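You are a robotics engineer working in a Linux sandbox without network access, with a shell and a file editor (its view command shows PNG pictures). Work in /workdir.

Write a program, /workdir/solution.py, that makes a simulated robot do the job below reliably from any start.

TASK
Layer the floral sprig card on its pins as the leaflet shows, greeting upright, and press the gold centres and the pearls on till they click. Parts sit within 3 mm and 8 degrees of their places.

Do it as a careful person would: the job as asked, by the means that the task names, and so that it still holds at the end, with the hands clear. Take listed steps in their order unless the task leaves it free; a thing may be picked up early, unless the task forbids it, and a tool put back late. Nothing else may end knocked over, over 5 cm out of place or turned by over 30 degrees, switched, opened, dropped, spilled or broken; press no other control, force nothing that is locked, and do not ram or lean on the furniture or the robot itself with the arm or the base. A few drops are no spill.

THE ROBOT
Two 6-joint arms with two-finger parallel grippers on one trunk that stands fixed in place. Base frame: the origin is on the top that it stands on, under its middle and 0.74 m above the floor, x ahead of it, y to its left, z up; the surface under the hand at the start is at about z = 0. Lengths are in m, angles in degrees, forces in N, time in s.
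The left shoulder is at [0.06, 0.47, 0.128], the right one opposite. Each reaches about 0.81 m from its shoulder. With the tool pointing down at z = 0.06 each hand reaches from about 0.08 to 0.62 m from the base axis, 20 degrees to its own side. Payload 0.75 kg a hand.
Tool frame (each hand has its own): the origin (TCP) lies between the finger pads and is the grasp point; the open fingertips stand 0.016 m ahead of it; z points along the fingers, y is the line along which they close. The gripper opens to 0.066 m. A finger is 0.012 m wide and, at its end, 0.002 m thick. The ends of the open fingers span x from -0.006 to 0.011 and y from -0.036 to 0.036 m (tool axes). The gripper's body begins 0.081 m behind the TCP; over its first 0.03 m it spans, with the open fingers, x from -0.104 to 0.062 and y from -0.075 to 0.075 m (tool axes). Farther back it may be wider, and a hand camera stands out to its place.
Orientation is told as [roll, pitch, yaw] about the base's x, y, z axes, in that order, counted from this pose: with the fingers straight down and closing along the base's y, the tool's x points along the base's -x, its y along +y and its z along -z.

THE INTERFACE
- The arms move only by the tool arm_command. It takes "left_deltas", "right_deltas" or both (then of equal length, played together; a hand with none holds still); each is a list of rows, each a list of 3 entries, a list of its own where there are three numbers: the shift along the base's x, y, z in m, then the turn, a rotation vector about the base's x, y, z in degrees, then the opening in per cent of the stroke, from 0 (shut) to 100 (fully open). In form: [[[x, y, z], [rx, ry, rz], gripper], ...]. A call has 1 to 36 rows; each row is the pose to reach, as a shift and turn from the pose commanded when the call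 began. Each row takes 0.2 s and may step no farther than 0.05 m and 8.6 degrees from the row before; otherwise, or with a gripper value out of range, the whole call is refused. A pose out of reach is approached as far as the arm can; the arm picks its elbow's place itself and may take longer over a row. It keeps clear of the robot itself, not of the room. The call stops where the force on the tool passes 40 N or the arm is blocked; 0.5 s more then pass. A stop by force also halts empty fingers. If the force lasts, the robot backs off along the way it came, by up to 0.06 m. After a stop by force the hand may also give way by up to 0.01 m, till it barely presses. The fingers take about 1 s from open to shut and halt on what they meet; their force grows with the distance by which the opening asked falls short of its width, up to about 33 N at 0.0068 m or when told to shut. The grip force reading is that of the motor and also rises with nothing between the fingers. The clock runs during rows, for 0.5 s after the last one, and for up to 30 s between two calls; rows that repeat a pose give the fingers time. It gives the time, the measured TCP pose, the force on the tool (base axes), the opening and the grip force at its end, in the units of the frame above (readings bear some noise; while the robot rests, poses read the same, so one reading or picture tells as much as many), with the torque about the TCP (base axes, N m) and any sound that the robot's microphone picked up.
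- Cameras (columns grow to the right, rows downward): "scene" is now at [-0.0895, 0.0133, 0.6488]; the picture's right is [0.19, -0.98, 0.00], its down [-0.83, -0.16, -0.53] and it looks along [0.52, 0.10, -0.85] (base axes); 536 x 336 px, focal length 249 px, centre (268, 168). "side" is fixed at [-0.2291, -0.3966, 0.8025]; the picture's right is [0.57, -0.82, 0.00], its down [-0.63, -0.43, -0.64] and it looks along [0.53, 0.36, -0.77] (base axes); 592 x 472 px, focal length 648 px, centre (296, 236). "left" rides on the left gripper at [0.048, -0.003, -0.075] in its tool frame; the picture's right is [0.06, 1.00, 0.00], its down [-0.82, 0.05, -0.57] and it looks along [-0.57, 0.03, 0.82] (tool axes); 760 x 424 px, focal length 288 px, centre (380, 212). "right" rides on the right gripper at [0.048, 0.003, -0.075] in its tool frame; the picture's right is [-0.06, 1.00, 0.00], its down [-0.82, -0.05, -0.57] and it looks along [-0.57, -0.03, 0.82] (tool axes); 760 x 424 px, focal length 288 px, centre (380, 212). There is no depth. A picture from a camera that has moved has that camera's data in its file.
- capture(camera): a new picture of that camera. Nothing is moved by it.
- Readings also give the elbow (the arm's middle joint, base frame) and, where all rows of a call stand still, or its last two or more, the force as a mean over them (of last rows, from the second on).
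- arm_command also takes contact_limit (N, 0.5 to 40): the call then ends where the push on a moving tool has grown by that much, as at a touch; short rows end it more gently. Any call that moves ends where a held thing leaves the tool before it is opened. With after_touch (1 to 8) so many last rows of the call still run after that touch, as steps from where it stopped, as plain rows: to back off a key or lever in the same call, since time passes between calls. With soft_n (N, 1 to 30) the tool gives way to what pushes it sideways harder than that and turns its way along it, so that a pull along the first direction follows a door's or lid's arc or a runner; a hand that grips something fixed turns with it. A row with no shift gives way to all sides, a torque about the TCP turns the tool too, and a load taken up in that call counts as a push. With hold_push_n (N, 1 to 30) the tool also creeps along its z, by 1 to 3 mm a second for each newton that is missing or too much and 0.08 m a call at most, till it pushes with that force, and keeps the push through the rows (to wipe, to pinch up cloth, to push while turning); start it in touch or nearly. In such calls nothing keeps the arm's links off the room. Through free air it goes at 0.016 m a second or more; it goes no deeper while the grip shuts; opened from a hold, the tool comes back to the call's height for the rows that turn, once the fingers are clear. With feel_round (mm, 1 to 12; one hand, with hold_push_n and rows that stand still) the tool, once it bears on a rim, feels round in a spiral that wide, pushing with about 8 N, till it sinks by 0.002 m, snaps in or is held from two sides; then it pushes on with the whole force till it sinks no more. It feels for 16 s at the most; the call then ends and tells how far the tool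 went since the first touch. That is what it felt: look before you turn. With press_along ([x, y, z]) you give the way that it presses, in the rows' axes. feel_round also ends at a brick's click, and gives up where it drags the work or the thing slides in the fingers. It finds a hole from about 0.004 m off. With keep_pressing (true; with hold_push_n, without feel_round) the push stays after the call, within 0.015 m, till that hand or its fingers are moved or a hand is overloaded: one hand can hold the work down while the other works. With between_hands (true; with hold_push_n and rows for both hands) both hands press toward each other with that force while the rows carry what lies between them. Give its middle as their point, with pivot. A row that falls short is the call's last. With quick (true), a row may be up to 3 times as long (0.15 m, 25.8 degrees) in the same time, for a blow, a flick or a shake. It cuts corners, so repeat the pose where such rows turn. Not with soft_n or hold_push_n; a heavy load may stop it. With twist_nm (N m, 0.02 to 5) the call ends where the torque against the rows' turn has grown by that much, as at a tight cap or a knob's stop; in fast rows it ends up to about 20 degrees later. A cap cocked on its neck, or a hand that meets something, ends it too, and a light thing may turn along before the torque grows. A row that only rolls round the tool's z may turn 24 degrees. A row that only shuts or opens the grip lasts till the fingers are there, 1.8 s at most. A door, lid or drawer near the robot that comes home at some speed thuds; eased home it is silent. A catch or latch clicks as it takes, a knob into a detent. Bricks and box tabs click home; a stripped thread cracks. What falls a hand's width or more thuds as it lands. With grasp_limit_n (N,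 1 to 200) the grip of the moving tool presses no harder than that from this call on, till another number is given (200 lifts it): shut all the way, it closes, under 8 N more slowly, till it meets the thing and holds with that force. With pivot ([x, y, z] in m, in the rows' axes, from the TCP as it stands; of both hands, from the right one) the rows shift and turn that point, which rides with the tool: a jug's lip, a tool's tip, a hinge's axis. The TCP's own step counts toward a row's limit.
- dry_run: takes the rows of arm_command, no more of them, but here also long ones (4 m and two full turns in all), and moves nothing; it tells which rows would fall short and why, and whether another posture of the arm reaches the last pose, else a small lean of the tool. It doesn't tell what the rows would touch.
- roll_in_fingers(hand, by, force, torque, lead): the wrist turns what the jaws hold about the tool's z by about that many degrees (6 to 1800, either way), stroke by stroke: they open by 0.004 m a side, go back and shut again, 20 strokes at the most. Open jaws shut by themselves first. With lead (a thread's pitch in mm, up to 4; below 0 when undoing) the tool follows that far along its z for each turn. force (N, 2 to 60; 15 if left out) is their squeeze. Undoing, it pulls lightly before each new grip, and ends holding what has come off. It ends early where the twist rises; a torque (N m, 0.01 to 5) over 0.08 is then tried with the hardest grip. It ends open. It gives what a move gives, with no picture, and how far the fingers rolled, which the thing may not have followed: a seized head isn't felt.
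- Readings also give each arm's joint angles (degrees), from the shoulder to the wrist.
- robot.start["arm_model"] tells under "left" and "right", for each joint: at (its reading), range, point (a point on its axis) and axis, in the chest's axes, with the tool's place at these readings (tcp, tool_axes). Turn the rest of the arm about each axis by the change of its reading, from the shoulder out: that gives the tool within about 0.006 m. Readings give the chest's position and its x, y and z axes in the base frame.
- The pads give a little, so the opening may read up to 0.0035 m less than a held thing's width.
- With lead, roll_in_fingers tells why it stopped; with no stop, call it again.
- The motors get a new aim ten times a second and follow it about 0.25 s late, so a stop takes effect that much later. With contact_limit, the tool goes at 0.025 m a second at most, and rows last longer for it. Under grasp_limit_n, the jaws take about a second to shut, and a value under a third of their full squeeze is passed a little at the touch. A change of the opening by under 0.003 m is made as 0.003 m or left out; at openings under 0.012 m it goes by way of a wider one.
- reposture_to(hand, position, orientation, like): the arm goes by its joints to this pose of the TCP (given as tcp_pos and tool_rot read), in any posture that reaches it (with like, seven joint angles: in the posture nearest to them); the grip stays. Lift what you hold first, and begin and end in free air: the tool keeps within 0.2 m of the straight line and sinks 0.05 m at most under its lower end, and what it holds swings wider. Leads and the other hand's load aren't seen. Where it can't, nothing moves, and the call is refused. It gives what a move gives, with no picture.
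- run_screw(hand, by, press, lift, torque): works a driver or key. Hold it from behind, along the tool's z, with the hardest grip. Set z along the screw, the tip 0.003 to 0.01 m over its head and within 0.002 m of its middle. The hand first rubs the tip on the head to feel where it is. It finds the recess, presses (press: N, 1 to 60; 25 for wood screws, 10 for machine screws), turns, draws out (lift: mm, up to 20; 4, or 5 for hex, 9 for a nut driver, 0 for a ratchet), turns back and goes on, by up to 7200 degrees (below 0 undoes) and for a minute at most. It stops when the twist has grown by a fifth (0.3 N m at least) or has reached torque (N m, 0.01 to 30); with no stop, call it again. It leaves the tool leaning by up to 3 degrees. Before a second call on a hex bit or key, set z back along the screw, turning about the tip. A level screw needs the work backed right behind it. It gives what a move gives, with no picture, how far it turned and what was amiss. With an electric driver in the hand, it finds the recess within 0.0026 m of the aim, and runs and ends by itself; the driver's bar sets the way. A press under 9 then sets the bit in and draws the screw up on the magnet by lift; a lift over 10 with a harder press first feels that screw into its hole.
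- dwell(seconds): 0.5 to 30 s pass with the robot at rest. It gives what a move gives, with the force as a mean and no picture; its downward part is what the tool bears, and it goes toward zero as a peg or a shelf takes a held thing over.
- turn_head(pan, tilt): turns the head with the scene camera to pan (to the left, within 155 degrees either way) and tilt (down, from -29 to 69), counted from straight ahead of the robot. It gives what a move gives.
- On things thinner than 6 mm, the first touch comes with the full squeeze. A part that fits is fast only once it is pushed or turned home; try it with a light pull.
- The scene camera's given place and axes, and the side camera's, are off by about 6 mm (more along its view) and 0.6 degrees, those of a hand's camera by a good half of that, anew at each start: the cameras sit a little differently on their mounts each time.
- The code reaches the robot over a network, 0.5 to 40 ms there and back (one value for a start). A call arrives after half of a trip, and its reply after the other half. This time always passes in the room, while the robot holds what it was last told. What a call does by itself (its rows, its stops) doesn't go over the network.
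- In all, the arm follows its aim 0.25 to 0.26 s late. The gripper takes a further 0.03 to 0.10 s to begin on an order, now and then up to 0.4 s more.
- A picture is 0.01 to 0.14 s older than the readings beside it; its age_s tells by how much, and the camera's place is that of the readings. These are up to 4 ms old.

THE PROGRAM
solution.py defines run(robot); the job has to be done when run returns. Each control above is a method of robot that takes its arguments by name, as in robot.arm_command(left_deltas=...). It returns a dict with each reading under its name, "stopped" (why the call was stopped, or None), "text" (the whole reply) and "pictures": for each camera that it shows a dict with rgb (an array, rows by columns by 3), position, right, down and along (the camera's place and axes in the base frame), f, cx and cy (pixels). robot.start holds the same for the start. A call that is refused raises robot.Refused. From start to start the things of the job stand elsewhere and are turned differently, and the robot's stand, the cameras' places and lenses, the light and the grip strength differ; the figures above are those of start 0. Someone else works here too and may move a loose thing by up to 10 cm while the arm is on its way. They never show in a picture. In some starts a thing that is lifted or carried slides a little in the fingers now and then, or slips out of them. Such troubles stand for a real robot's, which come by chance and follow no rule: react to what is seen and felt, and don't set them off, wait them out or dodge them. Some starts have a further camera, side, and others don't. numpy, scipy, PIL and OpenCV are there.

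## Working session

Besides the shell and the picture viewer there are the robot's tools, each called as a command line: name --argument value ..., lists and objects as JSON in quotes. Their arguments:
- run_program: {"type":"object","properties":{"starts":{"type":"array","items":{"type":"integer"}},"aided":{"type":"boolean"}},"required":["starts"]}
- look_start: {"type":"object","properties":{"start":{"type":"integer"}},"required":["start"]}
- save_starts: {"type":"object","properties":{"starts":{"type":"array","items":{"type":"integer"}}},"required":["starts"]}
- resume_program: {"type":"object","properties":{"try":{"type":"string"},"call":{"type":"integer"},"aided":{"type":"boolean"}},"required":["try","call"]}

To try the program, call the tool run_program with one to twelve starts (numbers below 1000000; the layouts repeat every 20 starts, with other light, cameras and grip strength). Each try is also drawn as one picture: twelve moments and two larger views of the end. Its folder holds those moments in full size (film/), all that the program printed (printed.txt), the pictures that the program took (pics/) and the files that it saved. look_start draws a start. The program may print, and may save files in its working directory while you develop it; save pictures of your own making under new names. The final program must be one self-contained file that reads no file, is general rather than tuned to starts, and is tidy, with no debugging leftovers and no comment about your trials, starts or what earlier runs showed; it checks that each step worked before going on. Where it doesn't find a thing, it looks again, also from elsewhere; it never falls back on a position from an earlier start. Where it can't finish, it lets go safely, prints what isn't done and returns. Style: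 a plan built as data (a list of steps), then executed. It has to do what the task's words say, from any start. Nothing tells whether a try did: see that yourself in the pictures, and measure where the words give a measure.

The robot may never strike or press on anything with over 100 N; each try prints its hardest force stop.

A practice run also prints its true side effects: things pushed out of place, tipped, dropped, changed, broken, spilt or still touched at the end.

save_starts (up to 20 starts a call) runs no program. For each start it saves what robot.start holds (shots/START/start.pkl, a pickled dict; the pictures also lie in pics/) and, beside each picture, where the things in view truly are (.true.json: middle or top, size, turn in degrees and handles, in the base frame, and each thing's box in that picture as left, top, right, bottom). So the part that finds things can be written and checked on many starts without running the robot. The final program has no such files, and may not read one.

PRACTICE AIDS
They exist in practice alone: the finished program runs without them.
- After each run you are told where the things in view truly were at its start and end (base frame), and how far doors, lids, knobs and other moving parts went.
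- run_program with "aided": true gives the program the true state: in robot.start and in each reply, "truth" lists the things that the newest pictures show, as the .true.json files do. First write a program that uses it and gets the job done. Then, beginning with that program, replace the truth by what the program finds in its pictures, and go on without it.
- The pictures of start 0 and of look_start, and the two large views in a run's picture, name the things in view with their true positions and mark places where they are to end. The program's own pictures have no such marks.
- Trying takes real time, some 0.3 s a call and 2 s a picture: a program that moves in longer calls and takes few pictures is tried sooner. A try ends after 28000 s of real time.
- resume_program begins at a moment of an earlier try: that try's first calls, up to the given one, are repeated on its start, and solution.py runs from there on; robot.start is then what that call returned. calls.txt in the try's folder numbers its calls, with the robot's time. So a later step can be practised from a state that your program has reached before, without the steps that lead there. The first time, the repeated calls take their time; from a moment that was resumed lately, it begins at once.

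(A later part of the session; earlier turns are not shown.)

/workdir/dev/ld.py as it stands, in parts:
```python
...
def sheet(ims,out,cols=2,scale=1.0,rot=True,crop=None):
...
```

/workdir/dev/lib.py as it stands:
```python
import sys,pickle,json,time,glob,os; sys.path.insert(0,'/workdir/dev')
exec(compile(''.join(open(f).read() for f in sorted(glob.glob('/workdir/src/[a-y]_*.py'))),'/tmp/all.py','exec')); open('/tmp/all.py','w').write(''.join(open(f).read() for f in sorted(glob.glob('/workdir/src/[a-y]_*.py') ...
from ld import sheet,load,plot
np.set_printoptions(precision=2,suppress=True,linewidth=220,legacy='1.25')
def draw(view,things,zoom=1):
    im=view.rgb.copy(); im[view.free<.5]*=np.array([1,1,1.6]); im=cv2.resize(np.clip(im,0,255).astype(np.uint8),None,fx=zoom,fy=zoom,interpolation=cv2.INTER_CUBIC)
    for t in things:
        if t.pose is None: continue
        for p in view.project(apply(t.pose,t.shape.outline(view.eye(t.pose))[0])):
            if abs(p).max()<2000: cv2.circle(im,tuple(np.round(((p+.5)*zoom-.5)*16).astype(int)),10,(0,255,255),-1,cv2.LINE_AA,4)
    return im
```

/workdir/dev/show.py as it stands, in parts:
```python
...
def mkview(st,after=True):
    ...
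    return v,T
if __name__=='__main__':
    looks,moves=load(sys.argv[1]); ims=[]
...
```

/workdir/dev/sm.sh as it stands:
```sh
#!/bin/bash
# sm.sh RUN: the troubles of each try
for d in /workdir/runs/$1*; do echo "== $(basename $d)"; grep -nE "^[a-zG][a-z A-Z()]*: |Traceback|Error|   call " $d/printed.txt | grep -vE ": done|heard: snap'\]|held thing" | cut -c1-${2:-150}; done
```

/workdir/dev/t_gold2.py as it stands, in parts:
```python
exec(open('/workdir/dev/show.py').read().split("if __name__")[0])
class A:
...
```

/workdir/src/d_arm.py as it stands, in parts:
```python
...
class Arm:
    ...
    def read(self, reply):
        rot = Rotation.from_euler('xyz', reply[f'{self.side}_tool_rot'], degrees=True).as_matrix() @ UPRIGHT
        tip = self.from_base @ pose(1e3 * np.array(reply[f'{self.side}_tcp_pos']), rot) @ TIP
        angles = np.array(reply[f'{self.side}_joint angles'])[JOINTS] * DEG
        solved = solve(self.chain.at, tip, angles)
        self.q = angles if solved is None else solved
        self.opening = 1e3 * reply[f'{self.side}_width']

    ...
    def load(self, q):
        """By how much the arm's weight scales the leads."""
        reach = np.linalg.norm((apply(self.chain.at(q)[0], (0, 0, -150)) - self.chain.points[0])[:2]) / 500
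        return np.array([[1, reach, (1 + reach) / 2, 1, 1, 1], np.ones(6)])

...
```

run_program --starts '[22,27,31,33,24,29]' --aided true

```text
start 22: the program ran to its end; ended at 806 s after 603 calls; force stops 0; side effects: none; picture: runs/027_start22/film.png
truly, at the start (base frame, m): inked panel middle [0.248, 0.27, 0.024], turned -90.0 degrees; sprig stem middle [0.375, 0.273, 0.023], turned -90.0 degrees; leaf pair middle [0.393, -0.255, 0.022], turned -90.0 degrees; large pink blossom middle [0.305, -0.177, 0.026], turned -90.0 degrees; small pink blossom middle [0.217, -0.106, 0.025], turned -90.0 degrees; leaf pair middle [0.305, -0.255, 0.022], turned -90.0 degrees; large orange blossom middle [0.217, -0.177, 0.026], turned -90.0 degrees; small orange blossom middle [0.393, -0.106, 0.025], turned -90.0 degrees; leaf pair middle [0.217, -0.255, 0.022], turned -90.0 degrees; large yellow blossom middle [0.393, -0.177, 0.026], turned -90.0 degrees; small yellow blossom middle [0.305, -0.106, 0.025], turned -90.0 degrees; greeting banner middle [0.416, 0.04, 0.025], turned -90.0 degrees; gold flower centre middle [0.428, 0.217, 0.016], turned 35.0 degrees; gold flower centre middle [0.428, 0.182, 0.016], turned -104.0 degrees; gold flower centre middle [0.36, 0.04, 0.016], turned -90.0 degrees; white pearl middle [0.435, -0.185, 0.015], turned 33.0 degrees
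truly, at the end (base frame, m): inked panel middle [0.257, 0.04, 0.015], turned -90.0 degrees; sprig stem middle [0.258, 0.041, 0.018], turned -90.0 degrees; leaf pair middle [0.262, 0.083, 0.02], turned 18.0 degrees; large pink blossom middle [0.262, 0.082, 0.026], turned -90.0 degrees; small pink blossom middle [0.263, 0.082, 0.029], turned -55.0 degrees; leaf pair middle [0.278, 0.039, 0.02], turned -7.0 degrees; large orange blossom middle [0.277, 0.039, 0.026], turned 144.0 degrees; small orange blossom middle [0.279, 0.038, 0.029], turned -36.0 degrees; leaf pair middle [0.265, -0.006, 0.02], turned 154.0 degrees; large yellow blossom middle [0.266, -0.007, 0.026], turned -54.0 degrees; small yellow blossom middle [0.265, -0.007, 0.029], turned -90.0 degrees; greeting banner middle [0.416, 0.04, 0.025], turned -90.0 degrees; gold flower centre middle [0.262, 0.083, 0.036], turned -23.0 degrees; gold flower centre middle [0.278, 0.038, 0.036], turned -121.0 degrees; gold flower centre middle [0.265, -0.006, 0.037], turned -109.0 degrees; white pearl middle [0.435, -0.185, 0.015], turned 33.0 degrees
  8. 48.] innov [ 0.05 -0.06 -0.16] hits 454 / 560 grip [0.43 0.03 6.8 ] is [46.87  8.1  41.11] [ -0.3   0.3 -20.4] 19 38
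  settle True xy [0.2] z [-1.1] rot [ 0.4 -0.9  0.4] F [ 1.  1. -6.]
  look 134 call 558 l at [46.  8. 40.] innov [-0.12  0.12  0.  ] hits 432 / 549 grip [0.65 0.02 6.95] is [45.89  7.73 32.63] [ -0.2   0.6 -20.5] 9 37
centre (yellow pin): it does not show in the fingers
  TROUBLE truth [([-43.0, 4.0, 36.0], 67.0, 0, [0.029, 0.043]), ([2.0, 20.0, 36.0], -31.0, 0, [0.029, 0.043]), ([46.0, 7.0, 40.0], -18.0, 0, [0.033, 0.047])]
CHECKPOINT 558 step 13 clock 705.6
  look 135 call 559 l at [46.  8. 40.] innov [-0.03  0.   -0.04] hits 443 / 553 grip [0.77 0.03 6.94] is [45.75  7.7  32.61] [ -0.4   0.4 -20.4] 11 39
  settle True xy [0.  0.2 1.3] z [ 6.   4.  -1.6] rot [-0.3  0.8  0. ] F [18.  6. -1.]
CHECKPOINT 562 step 13 clock 708.8
  look 136 call 566 r at [ 48.   9. 129.] innov [-0.21  0.62 -0.26] hits 923 / 1090
  look 137 call 568 r at [169.  47. 131.] innov [-0.08  0.89  0.11] hits 829 / 1023
  look 138 call 570 r at [170. -45. 131.] innov [-0.01  0.17  0.39] hits 501 / 588
  look 139 call 573 r at [169. 136. 130.] innov [-0.66  0.67 -0.17] hits 202 / 229
  look 140 call 577 l at [-167.   46.  132.] innov [1.57 0.2  0.82] hits 610 / 974
  look 141 call 579 l at [-168.  -44.  130.] innov [ 0.04 -0.16 -0.25] hits 601 / 779
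  look 142 call 582 l at [-171.  134.  130.] innov [-0.53  0.34 -0.49] hits 141 / 152
centre (yellow pin): it was not found
  TROUBLE truth [([-43.0, 4.0, 36.0], 67.0, 0, [0.029, 0.043]), ([2.0, 20.0, 36.0], -31.0, 0, [0.029, 0.043]), ([46.0, 7.0, 37.0], -19.0, 0, [0.03, 0.044])]
CHECKPOINT 582 step 13 clock 757.3
CHECKPOINT 582 step 13 clock 757.3
  look 143 call 586 r at [ 47.   6. 130.] innov [-0.06 -0.05 -0.12] hits 920 / 1084
  look 144 call 588 r at [170.  45. 131.] innov [ 0.15 -0.13  0.08] hits 822 / 1043
  look 145 call 590 r at [170. -45. 131.] innov [-0.18  0.22 -0.08] hits 490 / 572
  look 146 call 593 r at [170. 133. 130.] innov [-0.06 -0.22  0.08] hits 192 / 226
  look 147 call 597 l at [-168.   45.  130.] innov [-0.08  0.25  0.04] hits 623 / 981
  look 148 call 599 l at [-170.  -44.  131.] innov [ 0.04 -0.01 -0.05] hits 594 / 773
  look 149 call 602 l at [-170.  134.  130.] innov [-0.02  0.1   0.06] hits 137 / 152
centre (yellow pin): it was not found
Gave up: centre (yellow pin) failed 3 times. Not done: centre (yellow pin), banner, pearl (left pin), pearl (right pin).
calls 603 pics 153 real 958 cpu 41

start 27: the program ran to its end; ended at 1347 s after 1032 calls; force stops 0; side effects: none; picture: runs/027_start27/film.png
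truly, at the start (base frame, m): inked panel middle [0.248, 0.27, 0.024], turned -90.0 degrees; sprig stem middle [0.375, 0.273, 0.023], turned -90.0 degrees; leaf pair middle [0.393, -0.255, 0.022], turned -90.0 degrees; large pink blossom middle [0.305, -0.177, 0.026], turned -90.0 degrees; small pink blossom middle [0.217, -0.106, 0.025], turned -90.0 degrees; leaf pair middle [0.305, -0.255, 0.022], turned -90.0 degrees; large orange blossom middle [0.217, -0.177, 0.026], turned -90.0 degrees; small orange blossom middle [0.393, -0.106, 0.025], turned -90.0 degrees; leaf pair middle [0.217, -0.255, 0.022], turned -90.0 degrees; large yellow blossom middle [0.393, -0.177, 0.026], turned -90.0 degrees; small yellow blossom middle [0.305, -0.106, 0.025], turned -90.0 degrees; greeting banner middle [0.416, 0.04, 0.025], turned -90.0 degrees; gold flower centre middle [0.426, 0.154, 0.016], turned -171.0 degrees; gold flower centre middle [0.376, 0.005, 0.016], turned 119.0 degrees; gold flower centre middle [0.398, -0.04, 0.016], turned -2.0 degrees; white pearl middle [0.428, -0.089, 0.015], turned 160.0 degrees
truly, at the end (base frame, m): inked panel middle [0.258, 0.04, 0.015], turned -90.0 degrees; sprig stem middle [0.259, 0.04, 0.018], turned -90.0 degrees; leaf pair middle [0.262, 0.082, 0.02], turned 18.0 degrees; large pink blossom middle [0.263, 0.081, 0.026], turned -90.0 degrees; small pink blossom middle [0.264, 0.082, 0.029], turned -55.0 degrees; leaf pair middle [0.279, 0.038, 0.02], turned -7.0 degrees; large orange blossom middle [0.279, 0.036, 0.026], turned -71.0 degrees; small orange blossom middle [0.279, 0.037, 0.029], turned -108.0 degrees; leaf pair middle [0.266, -0.007, 0.02], turned 154.0 degrees; large yellow blossom middle [0.267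, -0.007, 0.026], turned -55.0 degrees; small yellow blossom middle [0.266, -0.007, 0.029], turned -89.0 degrees; greeting banner middle [0.216, 0.039, 0.019], turned -90.0 degrees; gold flower centre middle [0.263, 0.083, 0.036], turned -92.0 degrees; gold flower centre middle [0.266, -0.006, 0.036], turned 85.0 degrees; gold flower centre middle [0.279, 0.038, 0.036], turned -14.0 degrees; white pearl middle [0.216, -0.001, 0.027], turned 164.0 degrees
 418 / 776
  settle True xy [1.2 1.3 0.4] z [-2.9  3.   0.5] rot [ 0.2  0.4 -0. ] F [-7.  3. -5.]
  squeezed (20, 5.300000000000001) opening 11.2 pinch 18.7
  settle True xy [0.  0.6 0.2] z [8.  5.2 1.3] rot [-0.1 -0.3  0. ] F [-5.  4. -6.]
  look 224 call 995 r at [129.  -4.  41.] innov [-0.07 -0.11 -0.06] hits 233 / 405 grip [0.86 0.01 5.28] is [129.38  -4.5   35.81] [ 1.3 -0.1 -0.1] 30 37
  look 225 call 997 r at [ 39. -42.  40.] innov [ 0.27 -0.08  0.08] hits 547 / 680 grip [1.09 0.01 5.14] is [ 39.54 -42.16  34.51] [-0.1 -1.3  0.1] 29 37
  settle True xy [1.3 0.2] z [-2.5  0.1] rot [-0.6  0.6 -0.1] F [-16.   7.  -2.]
  look 226 call 999 r at [ 40. -41.  37.] innov [ 0.19  0.08 -0.03] hits 529 / 663 grip [1.17 0.01 5.07] is [ 40.51 -41.    31.95] [ 0.8 -0.7  0.1] 24 37
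  settle False xy [0.5 0.4 0.8 0.6 1.3 0.5 0.6] z [ 0.  -0.1 -0.3 -0.7 -0.9 -1.1 -0.7] rot [-0.6  1.2 -0. ] F [-6.  2. -1.]
  look 227 call 1006 r at [ 39. -41.  38.] innov [-0.12 -0.11 -0.06] hits 536 / 667 grip [1.24 0.01 4.96] is [ 40.5  -41.37  32.68] [ 0.9 -1.5 -0. ] 29 37
  settle True xy [0.6 1.1 0.6 0.3] z [-0.7  0.5  0.4  0.2] rot [-1.4  0.   0.2] F [-2.  1. -2.]
  look 228 call 1010 r at [ 39. -40.  37.] innov [ 0.01  0.09 -0.07] hits 551 / 676 grip [1.32 0.02 4.85] is [ 39.84 -40.78  31.88] [ 1.4 -0.1 -0.2] 31 37
  settle True xy [0.3] z [-0.] rot [-1.2  0.7  0.2] F [-2.  1. -2.]
  look 229 call 1012 r at [ 40. -41.  31.] innov [ 0.09  0.04 -0.31] hits 527 / 637 grip [1.59 0.04 4.29] is [ 41.42 -41.72  26.21] [ 0.3 -2.3 -0.2] 35 37
  look 230 call 1014 r at [ 40. -41.  28.] innov [-0.27 -0.2   0.41] hits 524 / 632 grip [1.69 0.08 4.01] is [ 41.66 -42.03  24.13] [ 0.1 -2.7 -0.1] 34 37
  settle True xy [0.  0.7 1.7] z [6.  3.1 1.2] rot [0.1 0.1 0. ] F [-7.  2. -5.]
  look 231 call 1021 r at [ 41. -42.  44.] innov [-0.1   0.02 -0.05] hits 823 / 1027
  settle True xy [0.8 0.2] z [-8.1  0.8] rot [0.1 1.  0.6] F [-0.  1.  3.]
  push 8 [ 40.43 -42.15  34.49] [0.1 0.1 0. ] [-10.31   1.83  17.1 ] False
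  push 16 [ 40.98 -41.78  34.23] [ 0.3 -0.2  0.1] [-2.91  0.88 23.  ] False
   call 1027 ['heard: snap']
  push 22 [ 40.58 -42.18  33.16] [ 0.6 -0.2  0.4] [-1.4   0.09 28.2 ] True
  push 0 [ 40.68 -42.18  33.56] [ 0.   0.  -0.1] [-5.62  2.46  1.6 ] True
  settle True xy [0.  0.7 0.2] z [6.  4.2 0.7] rot [ 0.  -0.3  0.1] F [-9.  4. -5.]
PLACED pearl 1 [ 0.5 -0.2  3.3] -0.5 truth [([41.0, -42.0, 29.0], 253.0, 0, [0.023, 0.035])]
pearl (right pin): done
calls 1032 pics 235 real 1708 cpu 78

start 31: the program ran to its end; ended at 903 s after 698 calls; force stops 0; side effects: none; picture: runs/027_start31/film.png
truly, at the start (base frame, m): inked panel middle [0.198, 0.22, 0.024], turned -90.0 degrees; sprig stem middle [0.325, 0.223, 0.023], turned -90.0 degrees; leaf pair middle [0.343, -0.305, 0.022], turned -90.0 degrees; large pink blossom middle [0.255, -0.227, 0.026], turned -90.0 degrees; small pink blossom middle [0.167, -0.156, 0.025], turned -90.0 degrees; leaf pair middle [0.255, -0.305, 0.022], turned -90.0 degrees; large orange blossom middle [0.167, -0.227, 0.026], turned -90.0 degrees; small orange blossom middle [0.343, -0.156, 0.025], turned -90.0 degrees; leaf pair middle [0.167, -0.305, 0.022], turned -90.0 degrees; large yellow blossom middle [0.343, -0.227, 0.026], turned -90.0 degrees; small yellow blossom middle [0.255, -0.156, 0.025], turned -90.0 degrees; greeting banner middle [0.366, -0.01, 0.025], turned -90.0 degrees; gold flower centre middle [0.375, -0.115, 0.016], turned -25.0 degrees; gold flower centre middle [0.382, 0.123, 0.016], turned 42.0 degrees; gold flower centre middle [0.31, -0.01, 0.016], turned -90.0 degrees; white pearl middle [0.371, 0.055, 0.015], turned 69.0 degrees
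truly, at the end (base frame, m): inked panel middle [0.207, -0.01, 0.015], turned -90.0 degrees; sprig stem middle [0.208, -0.009, 0.018], turned -90.0 degrees; leaf pair middle [0.212, 0.032, 0.02], turned -161.0 degrees; large pink blossom middle [0.212, 0.032, 0.026], turned -90.0 degrees; small pink blossom middle [0.212, 0.032, 0.029], turned -125.0 degrees; leaf pair middle [0.228, -0.013, 0.02], turned 172.0 degrees; large orange blossom middle [0.229, -0.013, 0.026], turned -71.0 degrees; small orange blossom middle [0.229, -0.012, 0.029], turned -36.0 degrees; leaf pair middle [0.215, -0.056, 0.02], turned -26.0 degrees; large yellow blossom middle [0.216, -0.057, 0.026], turned -57.0 degrees; small yellow blossom middle [0.215, -0.057, 0.029], turned -90.0 degrees; greeting banner middle [0.165, -0.011, 0.019], turned -90.0 degrees; gold flower centre middle [0.228, -0.012, 0.036], turned -12.0 degrees; gold flower centre middle [0.212, 0.033, 0.036], turned 44.0 degrees; gold flower centre middle [0.215, -0.056, 0.036], turned -127.0 degrees; white pearl middle [0.165, 0.031, 0.027], turned -88.0 degrees
 rot [-0.2 -0.4 -0.1] F [-8.  3. -4.]
CHECKPOINT 654 step 16 clock 846.2
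 grasp pearl 2 right at [130.  -5.   9.] yaw -15 lean 0 width 11.8
   examine pearl 2 True 68 68 moved [-3.   1.1  0. ] to [127.   -3.9   9. ] [-0.  0. 45.]
  look 163 call 656 r at [129.  -4.  47.] innov [0.03 0.34 0.08] hits 1057 / 1412
   examine pearl 2 True 68 68 moved [-0.  0.  0.] to [126.9  -3.9   9. ] [-0.  0. 45.]
  look 164 call 658 r at [126.  -2.  17.] innov [-0.05  0.01  0.06] hits 602 / 899
  settle True xy [1.9 1.1 1.  0.5] z [-3.   1.9  0.  -0.2] rot [0.4 0.3 0.2] F [ 0.  1. -4.]
  squeezed (20, 5.300000000000001) opening 11.2 pinch 17.0
  settle True xy [0.  0.9 0.9] z [8.  5.5 2.5] rot [ 0.1 -0.2 -0. ] F [-5.  2. -5.]
  look 165 call 667 r at [127.  -5.  41.] innov [ 0.07  0.1  -0.22] hits 455 / 678 grip [-0.21  0.01  5.53] is [126.34  -5.49  35.35] [-0.9 -1.  44.8] 25 36
  look 166 call 669 r at [ 42. -42.  41.] innov [-0.06 -0.13  0.2 ] hits 515 / 626 grip [-0.02 -0.    5.45] is [ 41.98 -41.71  35.73] [-1.1  0.2 39.7] 26 36
  settle True xy [2.3 0.7 0.7] z [-3.7  1.5 -0.3] rot [1.  1.  0.5] F [-7.  2. -4.]
  look 167 call 672 r at [ 40. -41.  38.] innov [-0.05  0.24  0.02] hits 507 / 625 grip [0.06 0.   5.39] is [ 39.87 -41.44  32.41] [-1.3 -0.4 39.5] 23 36
  settle True xy [0.5 0.4 0.4 0.9 0.6 0.7 0.2] z [-0.4 -1.4  1.8  0.8  0.5  0.3  0. ] rot [-0.3 -0.1  0.3] F [ 2.  0. -3.]
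  look 168 call 679 r at [ 40. -41.  37.] innov [-0.02  0.11 -0.07] hits 512 / 626 grip [0.13 0.   5.3 ] is [ 39.61 -41.01  32.  ] [ 0.1 -0.2 39.6] 22 36
  settle True xy [0.1] z [0.] rot [-0.   0.8  0.4] F [ 2.  0. -3.]
  look 169 call 681 r at [ 41. -42.  29.] innov [-0.09 -0.13 -0.05] hits 491 / 578 grip [0.43 0.03 4.6 ] is [ 41.41 -42.15  24.  ] [-3.  -2.8 39.8] 32 37
  settle True xy [0.  1.2 0.5] z [6.  4.  0.7] rot [-0.3 -0.4  0. ] F [-7.  3. -5.]
  look 170 call 688 r at [ 39. -42.  47.] innov [-0.29  0.12 -0.06] hits 796 / 1006
  settle True xy [0.8 1.1 0.2] z [-10.6   0.4   0.2] rot [0.1 1.1 0. ] F [12. -3. -2.]
  push 8 [ 40.45 -41.65  34.48] [-0.1  0.  -0.1] [-2.21  1.19 15.5 ] False
   call 694 ['heard: snap']
  push 16 [ 40.33 -41.41  33.61] [-0.4  0.  -0.2] [-2.81  1.08 24.6 ] True
  push 0 [ 40.32 -42.53  33.72] [-0. -0. -0.] [ 2.5  -0.18 -2.  ] True
  settle True xy [0.  0.2] z [6.  1.4] rot [-0.1 -0.3 -0. ] F [-5.  2. -5.]
PLACED pearl 2 [ 0.6 -0.2  4. ] -0.2 truth [([-41.0, -43.0, 27.0], 2.0, 0, [0.021, 0.033])]
pearl (right pin): done
calls 698 pics 174 real 1177 cpu 50

start 33: the program ran to its end; ended at 901 s after 718 calls; force stops 0; side effects: none; picture: runs/027_start33/film.png
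truly, at the start (base frame, m): inked panel middle [0.198, 0.22, 0.024], turned -90.0 degrees; sprig stem middle [0.325, 0.223, 0.023], turned -90.0 degrees; leaf pair middle [0.343, -0.305, 0.022], turned -90.0 degrees; large pink blossom middle [0.255, -0.227, 0.026], turned -90.0 degrees; small pink blossom middle [0.167, -0.156, 0.025], turned -90.0 degrees; leaf pair middle [0.255, -0.305, 0.022], turned -90.0 degrees; large orange blossom middle [0.167, -0.227, 0.026], turned -90.0 degrees; small orange blossom middle [0.343, -0.156, 0.025], turned -90.0 degrees; leaf pair middle [0.167, -0.305, 0.022], turned -90.0 degrees; large yellow blossom middle [0.343, -0.227, 0.026], turned -90.0 degrees; small yellow blossom middle [0.255, -0.156, 0.025], turned -90.0 degrees; greeting banner middle [0.366, -0.01, 0.025], turned -90.0 degrees; gold flower centre middle [0.31, 0.09, 0.016], turned -90.0 degrees; gold flower centre middle [0.367, -0.088, 0.016], turned 81.0 degrees; gold flower centre middle [0.31, -0.01, 0.016], turned -90.0 degrees; white pearl middle [0.386, -0.18, 0.015], turned 102.0 degrees
truly, at the end (base frame, m): inked panel middle [0.207, -0.01, 0.015], turned -90.0 degrees; sprig stem middle [0.208, -0.01, 0.018], turned -90.0 degrees; leaf pair middle [0.212, 0.033, 0.02], turned -162.0 degrees; large pink blossom middle [0.212, 0.031, 0.026], turned -90.0 degrees; small pink blossom middle [0.211, 0.031, 0.029], turned -125.0 degrees; leaf pair middle [0.228, -0.013, 0.02], turned 173.0 degrees; large orange blossom middle [0.228, -0.014, 0.026], turned -70.0 degrees; small orange blossom middle [0.229, -0.013, 0.029], turned -35.0 degrees; leaf pair middle [0.215, -0.056, 0.02], turned -25.0 degrees; large yellow blossom middle [0.216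, -0.058, 0.026], turned -53.0 degrees; small yellow blossom middle [0.215, -0.058, 0.029], turned -89.0 degrees; greeting banner middle [0.165, -0.011, 0.019], turned -90.0 degrees; gold flower centre middle [0.215, -0.056, 0.036], turned -126.0 degrees; gold flower centre middle [0.212, 0.033, 0.036], turned 25.0 degrees; gold flower centre middle [0.228, -0.012, 0.036], turned -145.0 degrees; white pearl middle [0.165, 0.031, 0.027], turned 44.0 degrees
0.1] [-1.59  0.34 20.  ] True
  push 0 [-41.32 -41.83  33.22] [-0.1  0.   0. ] [ 3.78 -0.98 -2.2 ] True
  settle True xy [0.  0.2 0.3] z [6.  2.7 0.9] rot [-0.1 -0.3 -0. ] F [-6.  1. -6.]
PLACED pearl 2 [ 0.1 -0.2  2.5] -2.5 truth [([-41.0, -43.0, 29.0], 134.0, 0, [0.023, 0.035])]
pearl (left pin): done
CHECKPOINT 681 step 16 clock 855.6
 grasp pearl 1 right at [ 70.9 122.9   9. ] yaw -26 lean 0 width 11.8
  look 165 call 683 r at [ 71. 124.  51.] innov [0.28 0.33 0.21] hits 521 / 685
   examine pearl 1 True 67 68 moved [-0.1 -0.1 -0. ] to [ 70.6 122.6   9. ] [ 0.   0.  -5.8]
  look 166 call 685 r at [ 71. 122.  20.] innov [ 0.4  -0.23  0.08] hits 297 / 357
  settle True xy [0.9 2.6 0.3] z [-5.2  2.8  0. ] rot [0.1 0.  0.2] F [-6.  6. -4.]
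  squeezed (20, 5.300000000000001) opening 11.0 pinch 16.4
  settle True xy [0.  1.7 0.5 0.4] z [8.  5.2 4.5 1.4] rot [-0.1 -0.4  0.1] F [-8.  6. -5.]
  look 167 call 694 r at [ 69. 122.  43.] innov [-0.14 -0.08  0.26] hits 417 / 574 grip [ 0.29 -0.06  6.08] is [ 69.53 121.91  37.42] [ 0.4  1.  -6.1] 25 36
  look 168 call 696 r at [ 39. -43.  43.] innov [0.25 0.29 0.09] hits 534 / 682 grip [ 0.46 -0.08  5.96] is [ 39.92 -42.89  36.98] [-0.5 -1.1  0.1] 27 36
  settle True xy [1.2 0.7] z [-5. -1.] rot [ 0.2  0.2 -0.1] F [-14.   4.  -1.]
  look 169 call 698 r at [ 40. -42.  39.] innov [-0.31 -0.05  0.08] hits 517 / 658 grip [ 0.51 -0.1   5.92] is [ 39.95 -42.37  33.1 ] [ 0.3 -0.1  0.1] 24 37
  settle True xy [0.7 0.1] z [-1.1 -1.2] rot [-0.4  0.8 -0.4] F [-7.  2. -3.]
  look 170 call 701 r at [ 41. -42.  31.] innov [ 0.18 -0.08 -0.09] hits 513 / 621 grip [ 0.75 -0.11  5.48] is [ 41.53 -42.15  25.85] [-0.1 -3.3  0.4] 32 37
  look 171 call 703 r at [ 41. -42.  29.] innov [-0.37 -0.   -0.02] hits 512 / 606 grip [ 0.35 -0.07  5.51] is [ 41.27 -42.08  23.24] [ 0.8 -3.5  0.4] 31 35
  settle True xy [0.  0.3] z [6.  2.1] rot [-0.1 -0.2 -0. ] F [-11.   3.  -4.]
  look 172 call 709 r at [ 40. -42.  45.] innov [-0.2   0.14 -0.07] hits 807 / 1014
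  settle True xy [0.5 0.5] z [-8.5  1.3] rot [ 0.2  1.1 -0.5] F [-0.  1.  3.]
   call 713 ['heard: snap']
  push 8 [ 41.3  -42.6   32.82] [-0.1 -0.2 -0. ] [-0.21 -0.3  14.3 ] True
  push 0 [ 41.72 -42.61  33.04] [-0.  -0.1 -0. ] [-0.48  1.11 -1.1 ] True
  settle True xy [0.  0.8 1.1] z [ 6.   3.6 -1.3] rot [-0.2 -0.8 -0. ] F [-13.   4.  -3.]
PLACED pearl 1 [-0.2  0.1  2.2] 0.3 truth [([-41.0, -43.0, 27.0], 134.0, 0, [0.021, 0.033])]
pearl (right pin): done
calls 718 pics 176 real 1155 cpu 45

start 24: the program ran to its end; ended at 1135 s after 893 calls; force stops 0; side effects: none; picture: runs/027_start24/film.png
truly, at the start (base frame, m): inked panel middle [0.248, 0.27, 0.024], turned -90.0 degrees; sprig stem middle [0.375, 0.273, 0.023], turned -90.0 degrees; leaf pair middle [0.393, -0.255, 0.022], turned -90.0 degrees; large pink blossom middle [0.305, -0.177, 0.026], turned -90.0 degrees; small pink blossom middle [0.217, -0.106, 0.025], turned -90.0 degrees; leaf pair middle [0.305, -0.255, 0.022], turned -90.0 degrees; large orange blossom middle [0.217, -0.177, 0.026], turned -90.0 degrees; small orange blossom middle [0.393, -0.106, 0.025], turned -90.0 degrees; leaf pair middle [0.217, -0.255, 0.022], turned -90.0 degrees; large yellow blossom middle [0.393, -0.177, 0.026], turned -90.0 degrees; small yellow blossom middle [0.305, -0.106, 0.025], turned -90.0 degrees; greeting banner middle [0.416, 0.04, 0.025], turned -90.0 degrees; gold flower centre middle [0.423, 0.183, 0.016], turned 65.0 degrees; gold flower centre middle [0.438, -0.103, 0.016], turned 100.0 degrees; gold flower centre middle [0.412, 0.15, 0.016], turned -116.0 degrees; white pearl middle [0.357, 0.007, 0.015], turned -170.0 degrees
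truly, at the end (base frame, m): inked panel middle [0.257, 0.041, 0.015], turned -91.0 degrees; sprig stem middle [0.258, 0.041, 0.018], turned -90.0 degrees; leaf pair middle [0.262, 0.083, 0.02], turned 18.0 degrees; large pink blossom middle [0.262, 0.082, 0.026], turned -89.0 degrees; small pink blossom middle [0.263, 0.083, 0.029], turned -53.0 degrees; leaf pair middle [0.279, 0.038, 0.02], turned -7.0 degrees; large orange blossom middle [0.279, 0.037, 0.026], turned -71.0 degrees; small orange blossom middle [0.279, 0.038, 0.029], turned -36.0 degrees; leaf pair middle [0.265, -0.006, 0.02], turned 155.0 degrees; large yellow blossom middle [0.266, -0.006, 0.026], turned -54.0 degrees; small yellow blossom middle [0.266, -0.006, 0.029], turned -89.0 degrees; greeting banner middle [0.215, 0.041, 0.019], turned -90.0 degrees; gold flower centre middle [0.279, 0.039, 0.036], turned 6.0 degrees; gold flower centre middle [0.263, 0.084, 0.036], turned 143.0 degrees; gold flower centre middle [0.266, -0.005, 0.036], turned -151.0 degrees; white pearl middle [0.357, 0.007, 0.015], turned -170.0 degrees
[-3.8  2.2 -1.6 -0.3] rot [ 0.1 -0.2  0.2] F [ 2. -1.  3.]
  squeezed (20, 5.300000000000001) opening 11.1 pinch 19.4
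  settle True xy [0.  0.5 0.4] z [8.  5.2 2.5] rot [-0.2 -0.1  0. ] F [-8.  7. -6.]
  look 188 call 852 r at [ 89. 145.  39.] innov [-0.17 -0.18  0.17] hits 211 / 242 grip [2.3  0.05 0.88] is [ 90.51 143.98  37.35] [-0.7 -2.7  0.1] 30 36
  look 189 call 854 r at [ 87. 145.  22.] innov [ 0.05 -0.13  0.09] hits 177 / 215 grip [2.34 0.04 0.62] is [ 88.85 143.49  20.47] [0.8 1.5 0.2] 30 36
  settle False xy [1.9 1.2 0.7 0.7 0.7] z [-10.   -4.2  -2.1  -2.   -2. ] rot [-0.9 -0.9 -0.4] F [ 5. -4.  8.]
  settle True xy [0.  0.3] z [6.  1.9] rot [-0.1 -0.1  0. ] F [-9.  8. -5.]
pearl (left pin): it slid in the fingers
  TROUBLE truth [([33.0, 99.0, 15.0], -80.0, 0, [0.009, 0.021])]
CHECKPOINT 862 step 15 clock 1094.5
  settle True xy [0.  0.5 0.7] z [6.  4.  1.1] rot [-0.2 -0.   0.1] F [-3.  3. -7.]
CHECKPOINT 865 step 15 clock 1097.6
 grasp pearl 2 right at [ 90. 145.   9.] yaw -40 lean 12 width 11.8
   examine pearl 2 True 70 70 moved [-2.5  1.3 -0. ] to [ 87.5 146.3   9. ] [-0.  0. -0.]
  look 190 call 867 r at [ 90. 146.  48.] innov [ 0.08  0.18 -0.16] hits 295 / 341
   examine pearl 2 True 70 70 moved [-0.  0. -0.] to [ 87.4 146.4   9. ] [-0.  0. -0.]
  look 191 call 869 r at [ 86. 147.  18.] innov [-0.2  -0.25  0.16] hits 204 / 239
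  settle True xy [1.5 0.4 0.4 0.4 0.2] z [-3.8  2.  -3.  -1.1  0.9] rot [ 0.3  0.5 -0.3] F [ 7. -6.  2.]
  squeezed (20, 5.300000000000001) opening 11.1 pinch 20.3
  settle True xy [0.  1.8 0.9] z [ 8.   3.5 -1. ] rot [-0.5 -0.4  0. ] F [-6.  6. -5.]
  look 192 call 879 r at [ 87. 147.  43.] innov [-0.01  0.15 -0.1 ] hits 219 / 258 grip [2.83 0.04 0.09] is [ 89.5  145.71  42.39] [ 0.2 -1.4  0.1] 32 36
  look 193 call 881 r at [ 85. 147.  21.] innov [0.15 0.07 0.09] hits 170 / 206 grip [ 2.85  0.05 -0.1 ] is [ 86.94 144.83  20.02] [ 1.   2.  -0.4] 32 36
  settle False xy [3.  0.7 1.2 1.3 1.4] z [-9.6 -3.9 -2.3 -2.3 -2.2] rot [-1.2 -1.   0.1] F [-1.  0.  8.]
  settle True xy [0.  0.4 0.7] z [6.  3.4 1.9] rot [-0.2 -0.1 -0.1] F [-9.  7. -4.]
pearl (left pin): it slid in the fingers
  TROUBLE truth [([33.0, 99.0, 15.0], -80.0, 0, [0.009, 0.021])]
CHECKPOINT 890 step 15 clock 1128.6
  settle True xy [0.  1.7] z [6.  0.5] rot [-0.5 -0.5 -0. ] F [-12.  11.  -3.]
CHECKPOINT 892 step 15 clock 1130.8
Gave up: pearl (left pin) failed 12 times. Not done: pearl (left pin), pearl (right pin).
calls 893 pics 197 real 1445 cpu 100

start 29: the program ran to its end; ended at 729 s after 534 calls; force stops 0; side effects: none; picture: runs/027_start29/film.png
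truly, at the start (base frame, m): inked panel middle [0.148, 0.22, 0.024], turned -90.0 degrees; sprig stem middle [0.275, 0.223, 0.023], turned -90.0 degrees; leaf pair middle [0.293, -0.305, 0.022], turned -90.0 degrees; large pink blossom middle [0.205, -0.227, 0.026], turned -90.0 degrees; small pink blossom middle [0.117, -0.156, 0.025], turned -90.0 degrees; leaf pair middle [0.205, -0.305, 0.022], turned -90.0 degrees; large orange blossom middle [0.117, -0.227, 0.026], turned -90.0 degrees; small orange blossom middle [0.293, -0.156, 0.025], turned -90.0 degrees; leaf pair middle [0.117, -0.305, 0.022], turned -90.0 degrees; large yellow blossom middle [0.293, -0.227, 0.026], turned -90.0 degrees; small yellow blossom middle [0.205, -0.156, 0.025], turned -90.0 degrees; greeting banner middle [0.316, -0.01, 0.025], turned -90.0 degrees; gold flower centre middle [0.318, -0.093, 0.016], turned 10.0 degrees; gold flower centre middle [0.26, 0.04, 0.016], turned -90.0 degrees; gold flower centre middle [0.326, 0.094, 0.016], turned -4.0 degrees; white pearl middle [0.26, -0.06, 0.015], turned -90.0 degrees
truly, at the end (base frame, m): inked panel middle [0.157, -0.011, 0.015], turned -90.0 degrees; sprig stem middle [0.158, -0.01, 0.018], turned -90.0 degrees; leaf pair middle [0.162, 0.033, 0.02], turned -162.0 degrees; large pink blossom middle [0.162, 0.031, 0.026], turned -90.0 degrees; small pink blossom middle [0.163, 0.032, 0.029], turned -53.0 degrees; leaf pair middle [0.178, -0.013, 0.02], turned 172.0 degrees; large orange blossom middle [0.179, -0.013, 0.026], turned -72.0 degrees; small orange blossom middle [0.179, -0.013, 0.029], turned -35.0 degrees; leaf pair middle [0.165, -0.057, 0.02], turned -25.0 degrees; large yellow blossom middle [0.166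, -0.058, 0.026], turned -54.0 degrees; small yellow blossom middle [0.165, -0.058, 0.029], turned -90.0 degrees; greeting banner middle [0.316, -0.01, 0.025], turned -90.0 degrees; gold flower centre middle [0.178, -0.012, 0.036], turned -4.0 degrees; gold flower centre middle [0.165, -0.056, 0.037], turned -166.0 degrees; gold flower centre middle [0.162, 0.033, 0.036], turned 22.0 degrees; white pearl middle [0.26, -0.06, 0.015], turned -90.0 degrees
47.] innov [ 0.08 -0.11  0.01] hits 512 / 634 grip [-0.13  0.05  6.55] is [46.95  8.16 40.73] [ -0.1   0.1 -79.8] 17 36
  settle True xy [0.1] z [-0.7] rot [ 0.  -0.7 -0.2] F [-2. -1. -1.]
  look 123 call 489 l at [47.  8. 40.] innov [0.03 0.22 0.11] hits 495 / 618 grip [-0.25  0.03  6.33] is [46.97  7.92 33.9 ] [ -0.1   1.9 -79.8] 11 37
centre (yellow pin): it does not show in the fingers
  TROUBLE truth [([2.0, 20.0, 36.0], 86.0, 0, [0.029, 0.043]), ([47.0, 8.0, 41.0], -77.0, 1, [0.034, 0.048]), ([-43.0, 4.0, 36.0], 112.0, 0, [0.029, 0.043])]
CHECKPOINT 489 step 13 clock 625.0
  look 124 call 490 l at [46.  8. 40.] innov [-0.34 -0.08 -0.52] hits 493 / 625 grip [-0.03  0.01  6.12] is [46.49  8.03 33.58] [  0.   4. -80.] 10 37
  settle True xy [0.  0.9 1.5] z [ 6.   3.1 -2.1] rot [-0.2  0.9 -0. ] F [21.  5. -2.]
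CHECKPOINT 493 step 13 clock 628.4
  look 125 call 497 r at [ 48.   8. 129.] innov [ 0.23 -0.28 -0.28] hits 915 / 1064
  look 126 call 499 r at [169.  45. 132.] innov [-0.83 -0.38  0.86] hits 758 / 963
  look 127 call 501 r at [169. -45. 131.] innov [-0.6   0.01 -0.3 ] hits 485 / 558
  look 128 call 504 r at [171. 133. 131.] innov [ 0.12 -0.05  0.42] hits 351 / 384
  look 129 call 508 l at [-169.   44.  132.] innov [-1.06 -0.41 -0.06] hits 566 / 952
  look 130 call 510 l at [-170.  -47.  130.] innov [-0.07  0.25 -0.64] hits 429 / 550
  look 131 call 513 l at [-168.  132.  131.] innov [ 0.38 -0.39  0.4 ] hits 216 / 247
centre (yellow pin): it was not found
  TROUBLE truth [([2.0, 20.0, 36.0], 86.0, 0, [0.029, 0.043]), ([46.0, 7.0, 37.0], -76.0, 0, [0.03, 0.044]), ([-43.0, 4.0, 36.0], 112.0, 0, [0.029, 0.043])]
CHECKPOINT 513 step 13 clock 679.9
CHECKPOINT 513 step 13 clock 679.9
  look 132 call 517 r at [ 47.   7. 130.] innov [-0.34  0.1  -0.2 ] hits 906 / 1065
  look 133 call 519 r at [170.  44. 130.] innov [ 0.1  -0.16 -0.2 ] hits 766 / 945
  look 134 call 521 r at [170. -44. 131.] innov [-0.16  0.21  0.1 ] hits 484 / 559
  look 135 call 524 r at [170. 133. 130.] innov [-0.23 -0.04  0.24] hits 286 / 313
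  look 136 call 528 l at [-167.   45.  130.] innov [-0.2   0.28 -0.28] hits 549 / 906
  look 137 call 530 l at [-170.  -44.  130.] innov [ 0.24 -0.08  0.19] hits 451 / 600
  look 138 call 533 l at [-169.  134.  131.] innov [-0.03  0.05 -0.05] hits 214 / 247
centre (yellow pin): it was not found
Gave up: centre (yellow pin) failed 3 times. Not done: centre (yellow pin), banner, pearl (left pin), pearl (right pin).
calls 534 pics 142 real 858 cpu 35
```

```bash
cd /workdir; dev/sm.sh 027 110
```

```text
== 027_start22
175:large orange (orange pin): it missed its pins
347:centre (yellow pin): it does not show in the fingers
360:centre (yellow pin): it was not found
371:centre (yellow pin): it was not found
372:Gave up: centre (yellow pin) failed 3 times. Not done: centre (yellow pin), banner, pearl (left pin), pear
== 027_start24
334:centre (yellow pin): it is not where it was
400:pearl (left pin): it slid in the fingers
417:pearl (left pin): it slid in the fingers
433:pearl (left pin): it slid in the fingers
450:pearl (left pin): it slid in the fingers
467:pearl (left pin): it slid in the fingers
484:pearl (left pin): it slid in the fingers
501:pearl (left pin): it slid in the fingers
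518:pearl (left pin): it slid in the fingers
535:pearl (left pin): it slid in the fingers
551:pearl (left pin): it slid in the fingers
568:pearl (left pin): it slid in the fingers
585:pearl (left pin): it slid in the fingers
590:Gave up: pearl (left pin) failed 12 times. Not done: pearl (left pin), pearl (right pin).
== 027_start27
417:pearl (left pin): it slid in the fingers
438:pearl (left pin): it missed its pins
447:pearl (left pin): it slid in the fingers
471:pearl (left pin): it missed its pins
480:pearl (left pin): it slid in the fingers
533:pearl (right pin): it missed its pins
542:pearl (right pin): it slid in the fingers
565:pearl (right pin): it missed its pins
574:pearl (right pin): it slid in the fingers
== 027_start29
328:centre (yellow pin): it does not show in the fingers
341:centre (yellow pin): it was not found
352:centre (yellow pin): it was not found
353:Gave up: centre (yellow pin) failed 3 times. Not done: centre (yellow pin), banner, pearl (left pin), pear
== 027_start31
393:pearl (right pin): it is not where it was
417:pearl (right pin): it missed its pins
428:pearl (right pin): it missed its pins
437:pearl (right pin): it slid in the fingers
== 027_start33
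39:panel: it missed its pin
53:panel: it missed its pin
329:centre (orange pin): it is not where it was
```

```bash
cd /workdir; sed -n '386,400p' runs/027_start24/printed.txt | cut -c1-200; echo; sed -n '402,440p' runs/027_start27/printed.txt | cut -c1-200
```

```text
banner: done
CHECKPOINT 584 step 15 clock 738.8
 grasp pearl 2 right at [100.7 139.    9. ] yaw -43 lean 12 width 11.8
   examine pearl 1 True 62 72 moved [-1.5 -0.7  0. ] to [31.8 99.4  9. ] [-0.   0.  -2.9]
  look 146 call 587 r at [102. 139.  49.] innov [ 0.15 -0.07  0.19] hits 331 / 383
   examine pearl 2 True 70 70 moved [ 0. -0. -0.] to [100.8 138.9   9. ] [-0.   0.  -2.9]
  look 147 call 589 r at [102. 139.  18.] innov [ 0.28 -0.32  0.09] hits 153 / 179
  settle True xy [1.4 1.2 0.2] z [-4.   1.8  0.5] rot [-0.1 -0.2 -0.6] F [-8.  4. -4.]
  squeezed (20, 5.300000000000001) opening 11.1 pinch 18.4
  settle True xy [0.  0.5 0.5 0.6] z [8.  4.9 3.1 0.8] rot [-0.2 -0.1  0.1] F [-8.  7. -5.]
  look 148 call 598 r at [103. 139.  43.] innov [-0.08 -0.08  0.03] hits 233 / 286 grip [ 3.65 -0.05  0.39] is [105.13 136.43  41.58] [-0.6 -1.5 -3. ] 32 38
  look 149 call 600 r at [ 97. 137.  22.] innov [0.1  0.02 0.44] hits 136 / 180 grip [ 3.7  -0.06  0.21] is [ 99.48 134.53  20.84] [0.9 0.3 0.4] 34 39
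  settle False xy [0.7 2.2 1.4 1.3 1.3] z [-10.4  -5.3  -2.6  -2.2  -2.2] rot [-1.   0.3 -1. ] F [ 5. -6.  5.]
  settle True xy [0.  2.2 0.8] z [6.  4.6 1.9] rot [-0.1  0.1 -0. ] F [-5.  5. -6.]
pearl (left pin): it slid in the fingers

PLACED banner [ 0.2  0.1 -0.8] 0.1 truth [([-1.0, -43.0, 19.0], 0.0, 0, [0.016, 0.021])]
banner: done
CHECKPOINT 696 step 15 clock 929.1
 grasp pearl 2 right at [163.1 180.4   9. ] yaw -23 lean 12 width 11.8
  look 161 call 699 r at [164. 181.  50.] innov [ 0.66  0.84 -0.28] hits 248 / 272
   examine pearl 2 True 70 70 moved [ 0.1 -0.1  0. ] to [163.3 180.1   9. ] [-0.   0.  -2.9]
  look 162 call 701 r at [165. 180.  19.] innov [-0.43 -0.34 -0.47] hits 108 / 117
  settle True xy [1.8 1.9 0.4] z [-4.7  1.3  0.3] rot [-0.2 -0.1 -0.2] F [-6.  7. -6.]
  squeezed (20, 5.300000000000001) opening 11.0 pinch 19.7
  settle True xy [0.  1.  0.6] z [ 8.   4.4 -0.5] rot [-0.2 -0.5 -0.1] F [-9. 11. -4.]
  look 163 call 709 r at [164. 178.  42.] innov [-0.05 -0.14  0.27] hits 72 / 85 grip [2.9  0.15 1.96] is [165.98 176.71  39.14] [ 0.8 -2.2 -2.1] 35 38
  look 164 call 711 r at [-42. -40.  39.] innov [ 0.92  0.07 -0.11] hits 611 / 795 grip [3.16 0.22 1.27] is [-40.96 -42.44  36.49] [  1.    1.  -38.6] 33 38
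  look 165 call 713 r at [ 9. 99. 20.] innov [ 0.68  0.32 -0.08] hits 125 / 151 grip [3.07 0.24 1.25] is [ 9.92 96.13 17.63] [ -0.5   0.9 -45.1] 35 38
  settle False xy [1.1 1.  1.1 1.1 1.2] z [-7.2 -3.8 -2.5 -2.5 -2.5] rot [-0.1 -0.7  0. ] F [ 5. -2.  7.]
  settle True xy [0.  0.2 1.3] z [6.  5.6 0.3] rot [-0.2 -0.5  0. ] F [-15.   8.  -4.]
pearl (left pin): it slid in the fingers
  TROUBLE truth [([129.0, 170.0, 15.0], 250.0, 0, [0.009, 0.021])]
CHECKPOINT 722 step 15 clock 974.9
CHECKPOINT 722 step 15 clock 974.9
 grasp pearl 2 left at [10. 95.  9.] yaw -145 lean 0 width 11.8
   examine pearl 2 True 57 68 moved [-0.3  3.2  0. ] to [ 9.7 98.2  9. ] [ -0.   0. -45.]
  look 166 call 725 l at [12. 95. 49.] innov [ 1.04 -0.38 -0.07] hits 407 / 627
   examine pearl 2 True 57 68 moved [0. 0. 0.] to [ 9.7 98.2  9. ] [ -0.   0. -45.]
  look 167 call 727 l at [ 9. 99. 19.] innov [-0.14  0.01 -0.09] hits 270 / 430
  settle True xy [0.3 0.8 0.8] z [-4.2  2.6  1. ] rot [ 0.6 -0.7  0.1] F [ 7.  5. -5.]
  squeezed (20, 5.300000000000001) opening 10.8 pinch 19.9
  settle True xy [0.  0.4 0.8] z [8.  5.4 2.4] rot [ 0.   0.1 -0. ] F [12.  8. -4.]
  look 168 call 735 l at [ 8. 97. 41.] innov [-0.39  0.12  0.09] hits 356 / 558 grip [-0.81  0.12  5.32] is [ 8.84 97.16 35.72] [ -1.    0.2 -45.1] 30 33
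  look 169 call 737 l at [-40. -43.  43.] innov [ 0.3  -0.13 -0.26] hits 498 / 612 grip [0.35 0.07 3.59] is [-40.04 -43.36  39.43] [ -4.4   1.3 -60.2] 32 34
  settle True xy [1.8 1.3 1.2 0.5] z [-7.4 -4.6 -2.6  0.1] rot [-1.1 -0.6 -0.9] F [10.  4. -5.]
  look 170 call 741 l at [-40. -42.  36.] innov [0.09 0.01 0.  ] hits 490 / 601 grip [0.5  0.08 3.21] is [-40.34 -41.96  32.3 ] [  2.    1.1 -59.1] 33 34
  settle True xy [0.7 1.7 0.5 0.1] z [-0.3 -1.5 -1.1  0.3] rot [-1.3 -0.6 -0.2] F [-4. -1.  1.]
  look 171 call 745 l at [-39. -42.  35.] innov [ 0.3  -0.03 -0.1 ] hits 480 / 584 grip [0.58 0.09 2.97] is [-39.54 -41.71  31.85] [  1.5   1.4 -59.7] 33 34
  settle True xy [0.3] z [-0.] rot [-1.7 -0.1 -0.3] F [-4. -1.  1.]
  look 172 call 747 l at [-39. -42.  33.] innov [-0.08 -0.17 -0.09] hits 465 / 575 grip [0.71 0.1  2.62] is [-39.91 -41.89  29.9 ] [  1.5   1.6 -59.2] 30 34
  look 173 call 749 l at [-38. -42.  32.] innov [ 0.01 -0.12  0.06] hits 470 / 577 grip [2.4  0.2  0.11] is [-40.64 -42.21  31.31] [ -3.6   3.6 -59.4] 32 34
pearl (left pin): it missed its pins
  TROUBLE truth [([129.0, 170.0, 15.0], 250.0, 0, [0.009, 0.021])]
CHECKPOINT 749 step 15 clock 1011.6
```

```bash
cd /workdir; cat > dev/crops.py <<'E'
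# crops.py out RUN:k,k ... : in-hand crops, raw above and with the outline below
exec(open('/workdir/dev/show.py').read().split("if __name__")[0])
ims=[]; crop=(330,125,430,225); z=2.6
for a in sys.argv[1:]:
    run,ks=a.split(':'); looks,_=load(run)
    for k in map(int,ks.split(',')):
        v,T=mkview(looks[k]); held=[T[looks[k]['held']]] if looks[k]['held'] else []
        v.free[:]=1; c=lambda im: im[int(crop[1]*z):int(crop[3]*z),int(crop[0]*z):int(crop[2]*z)]
        im=np.vstack([c(draw(v,[],z)),c(draw(v,held,z))]).copy(); cv2.putText(im,f'{run[-2:]}:{k}',(5,22),0,.7,(255,0,0),2); ims.append(im)
sheet(ims,'s',7,rot=False)
E
python3 dev/crops.py 027_start24:148,149 027_start27:163,164,168,169,171,172,173 027_start22:133,134 027_start29:122,123 027_start31:165
```

```text
(no output)
```

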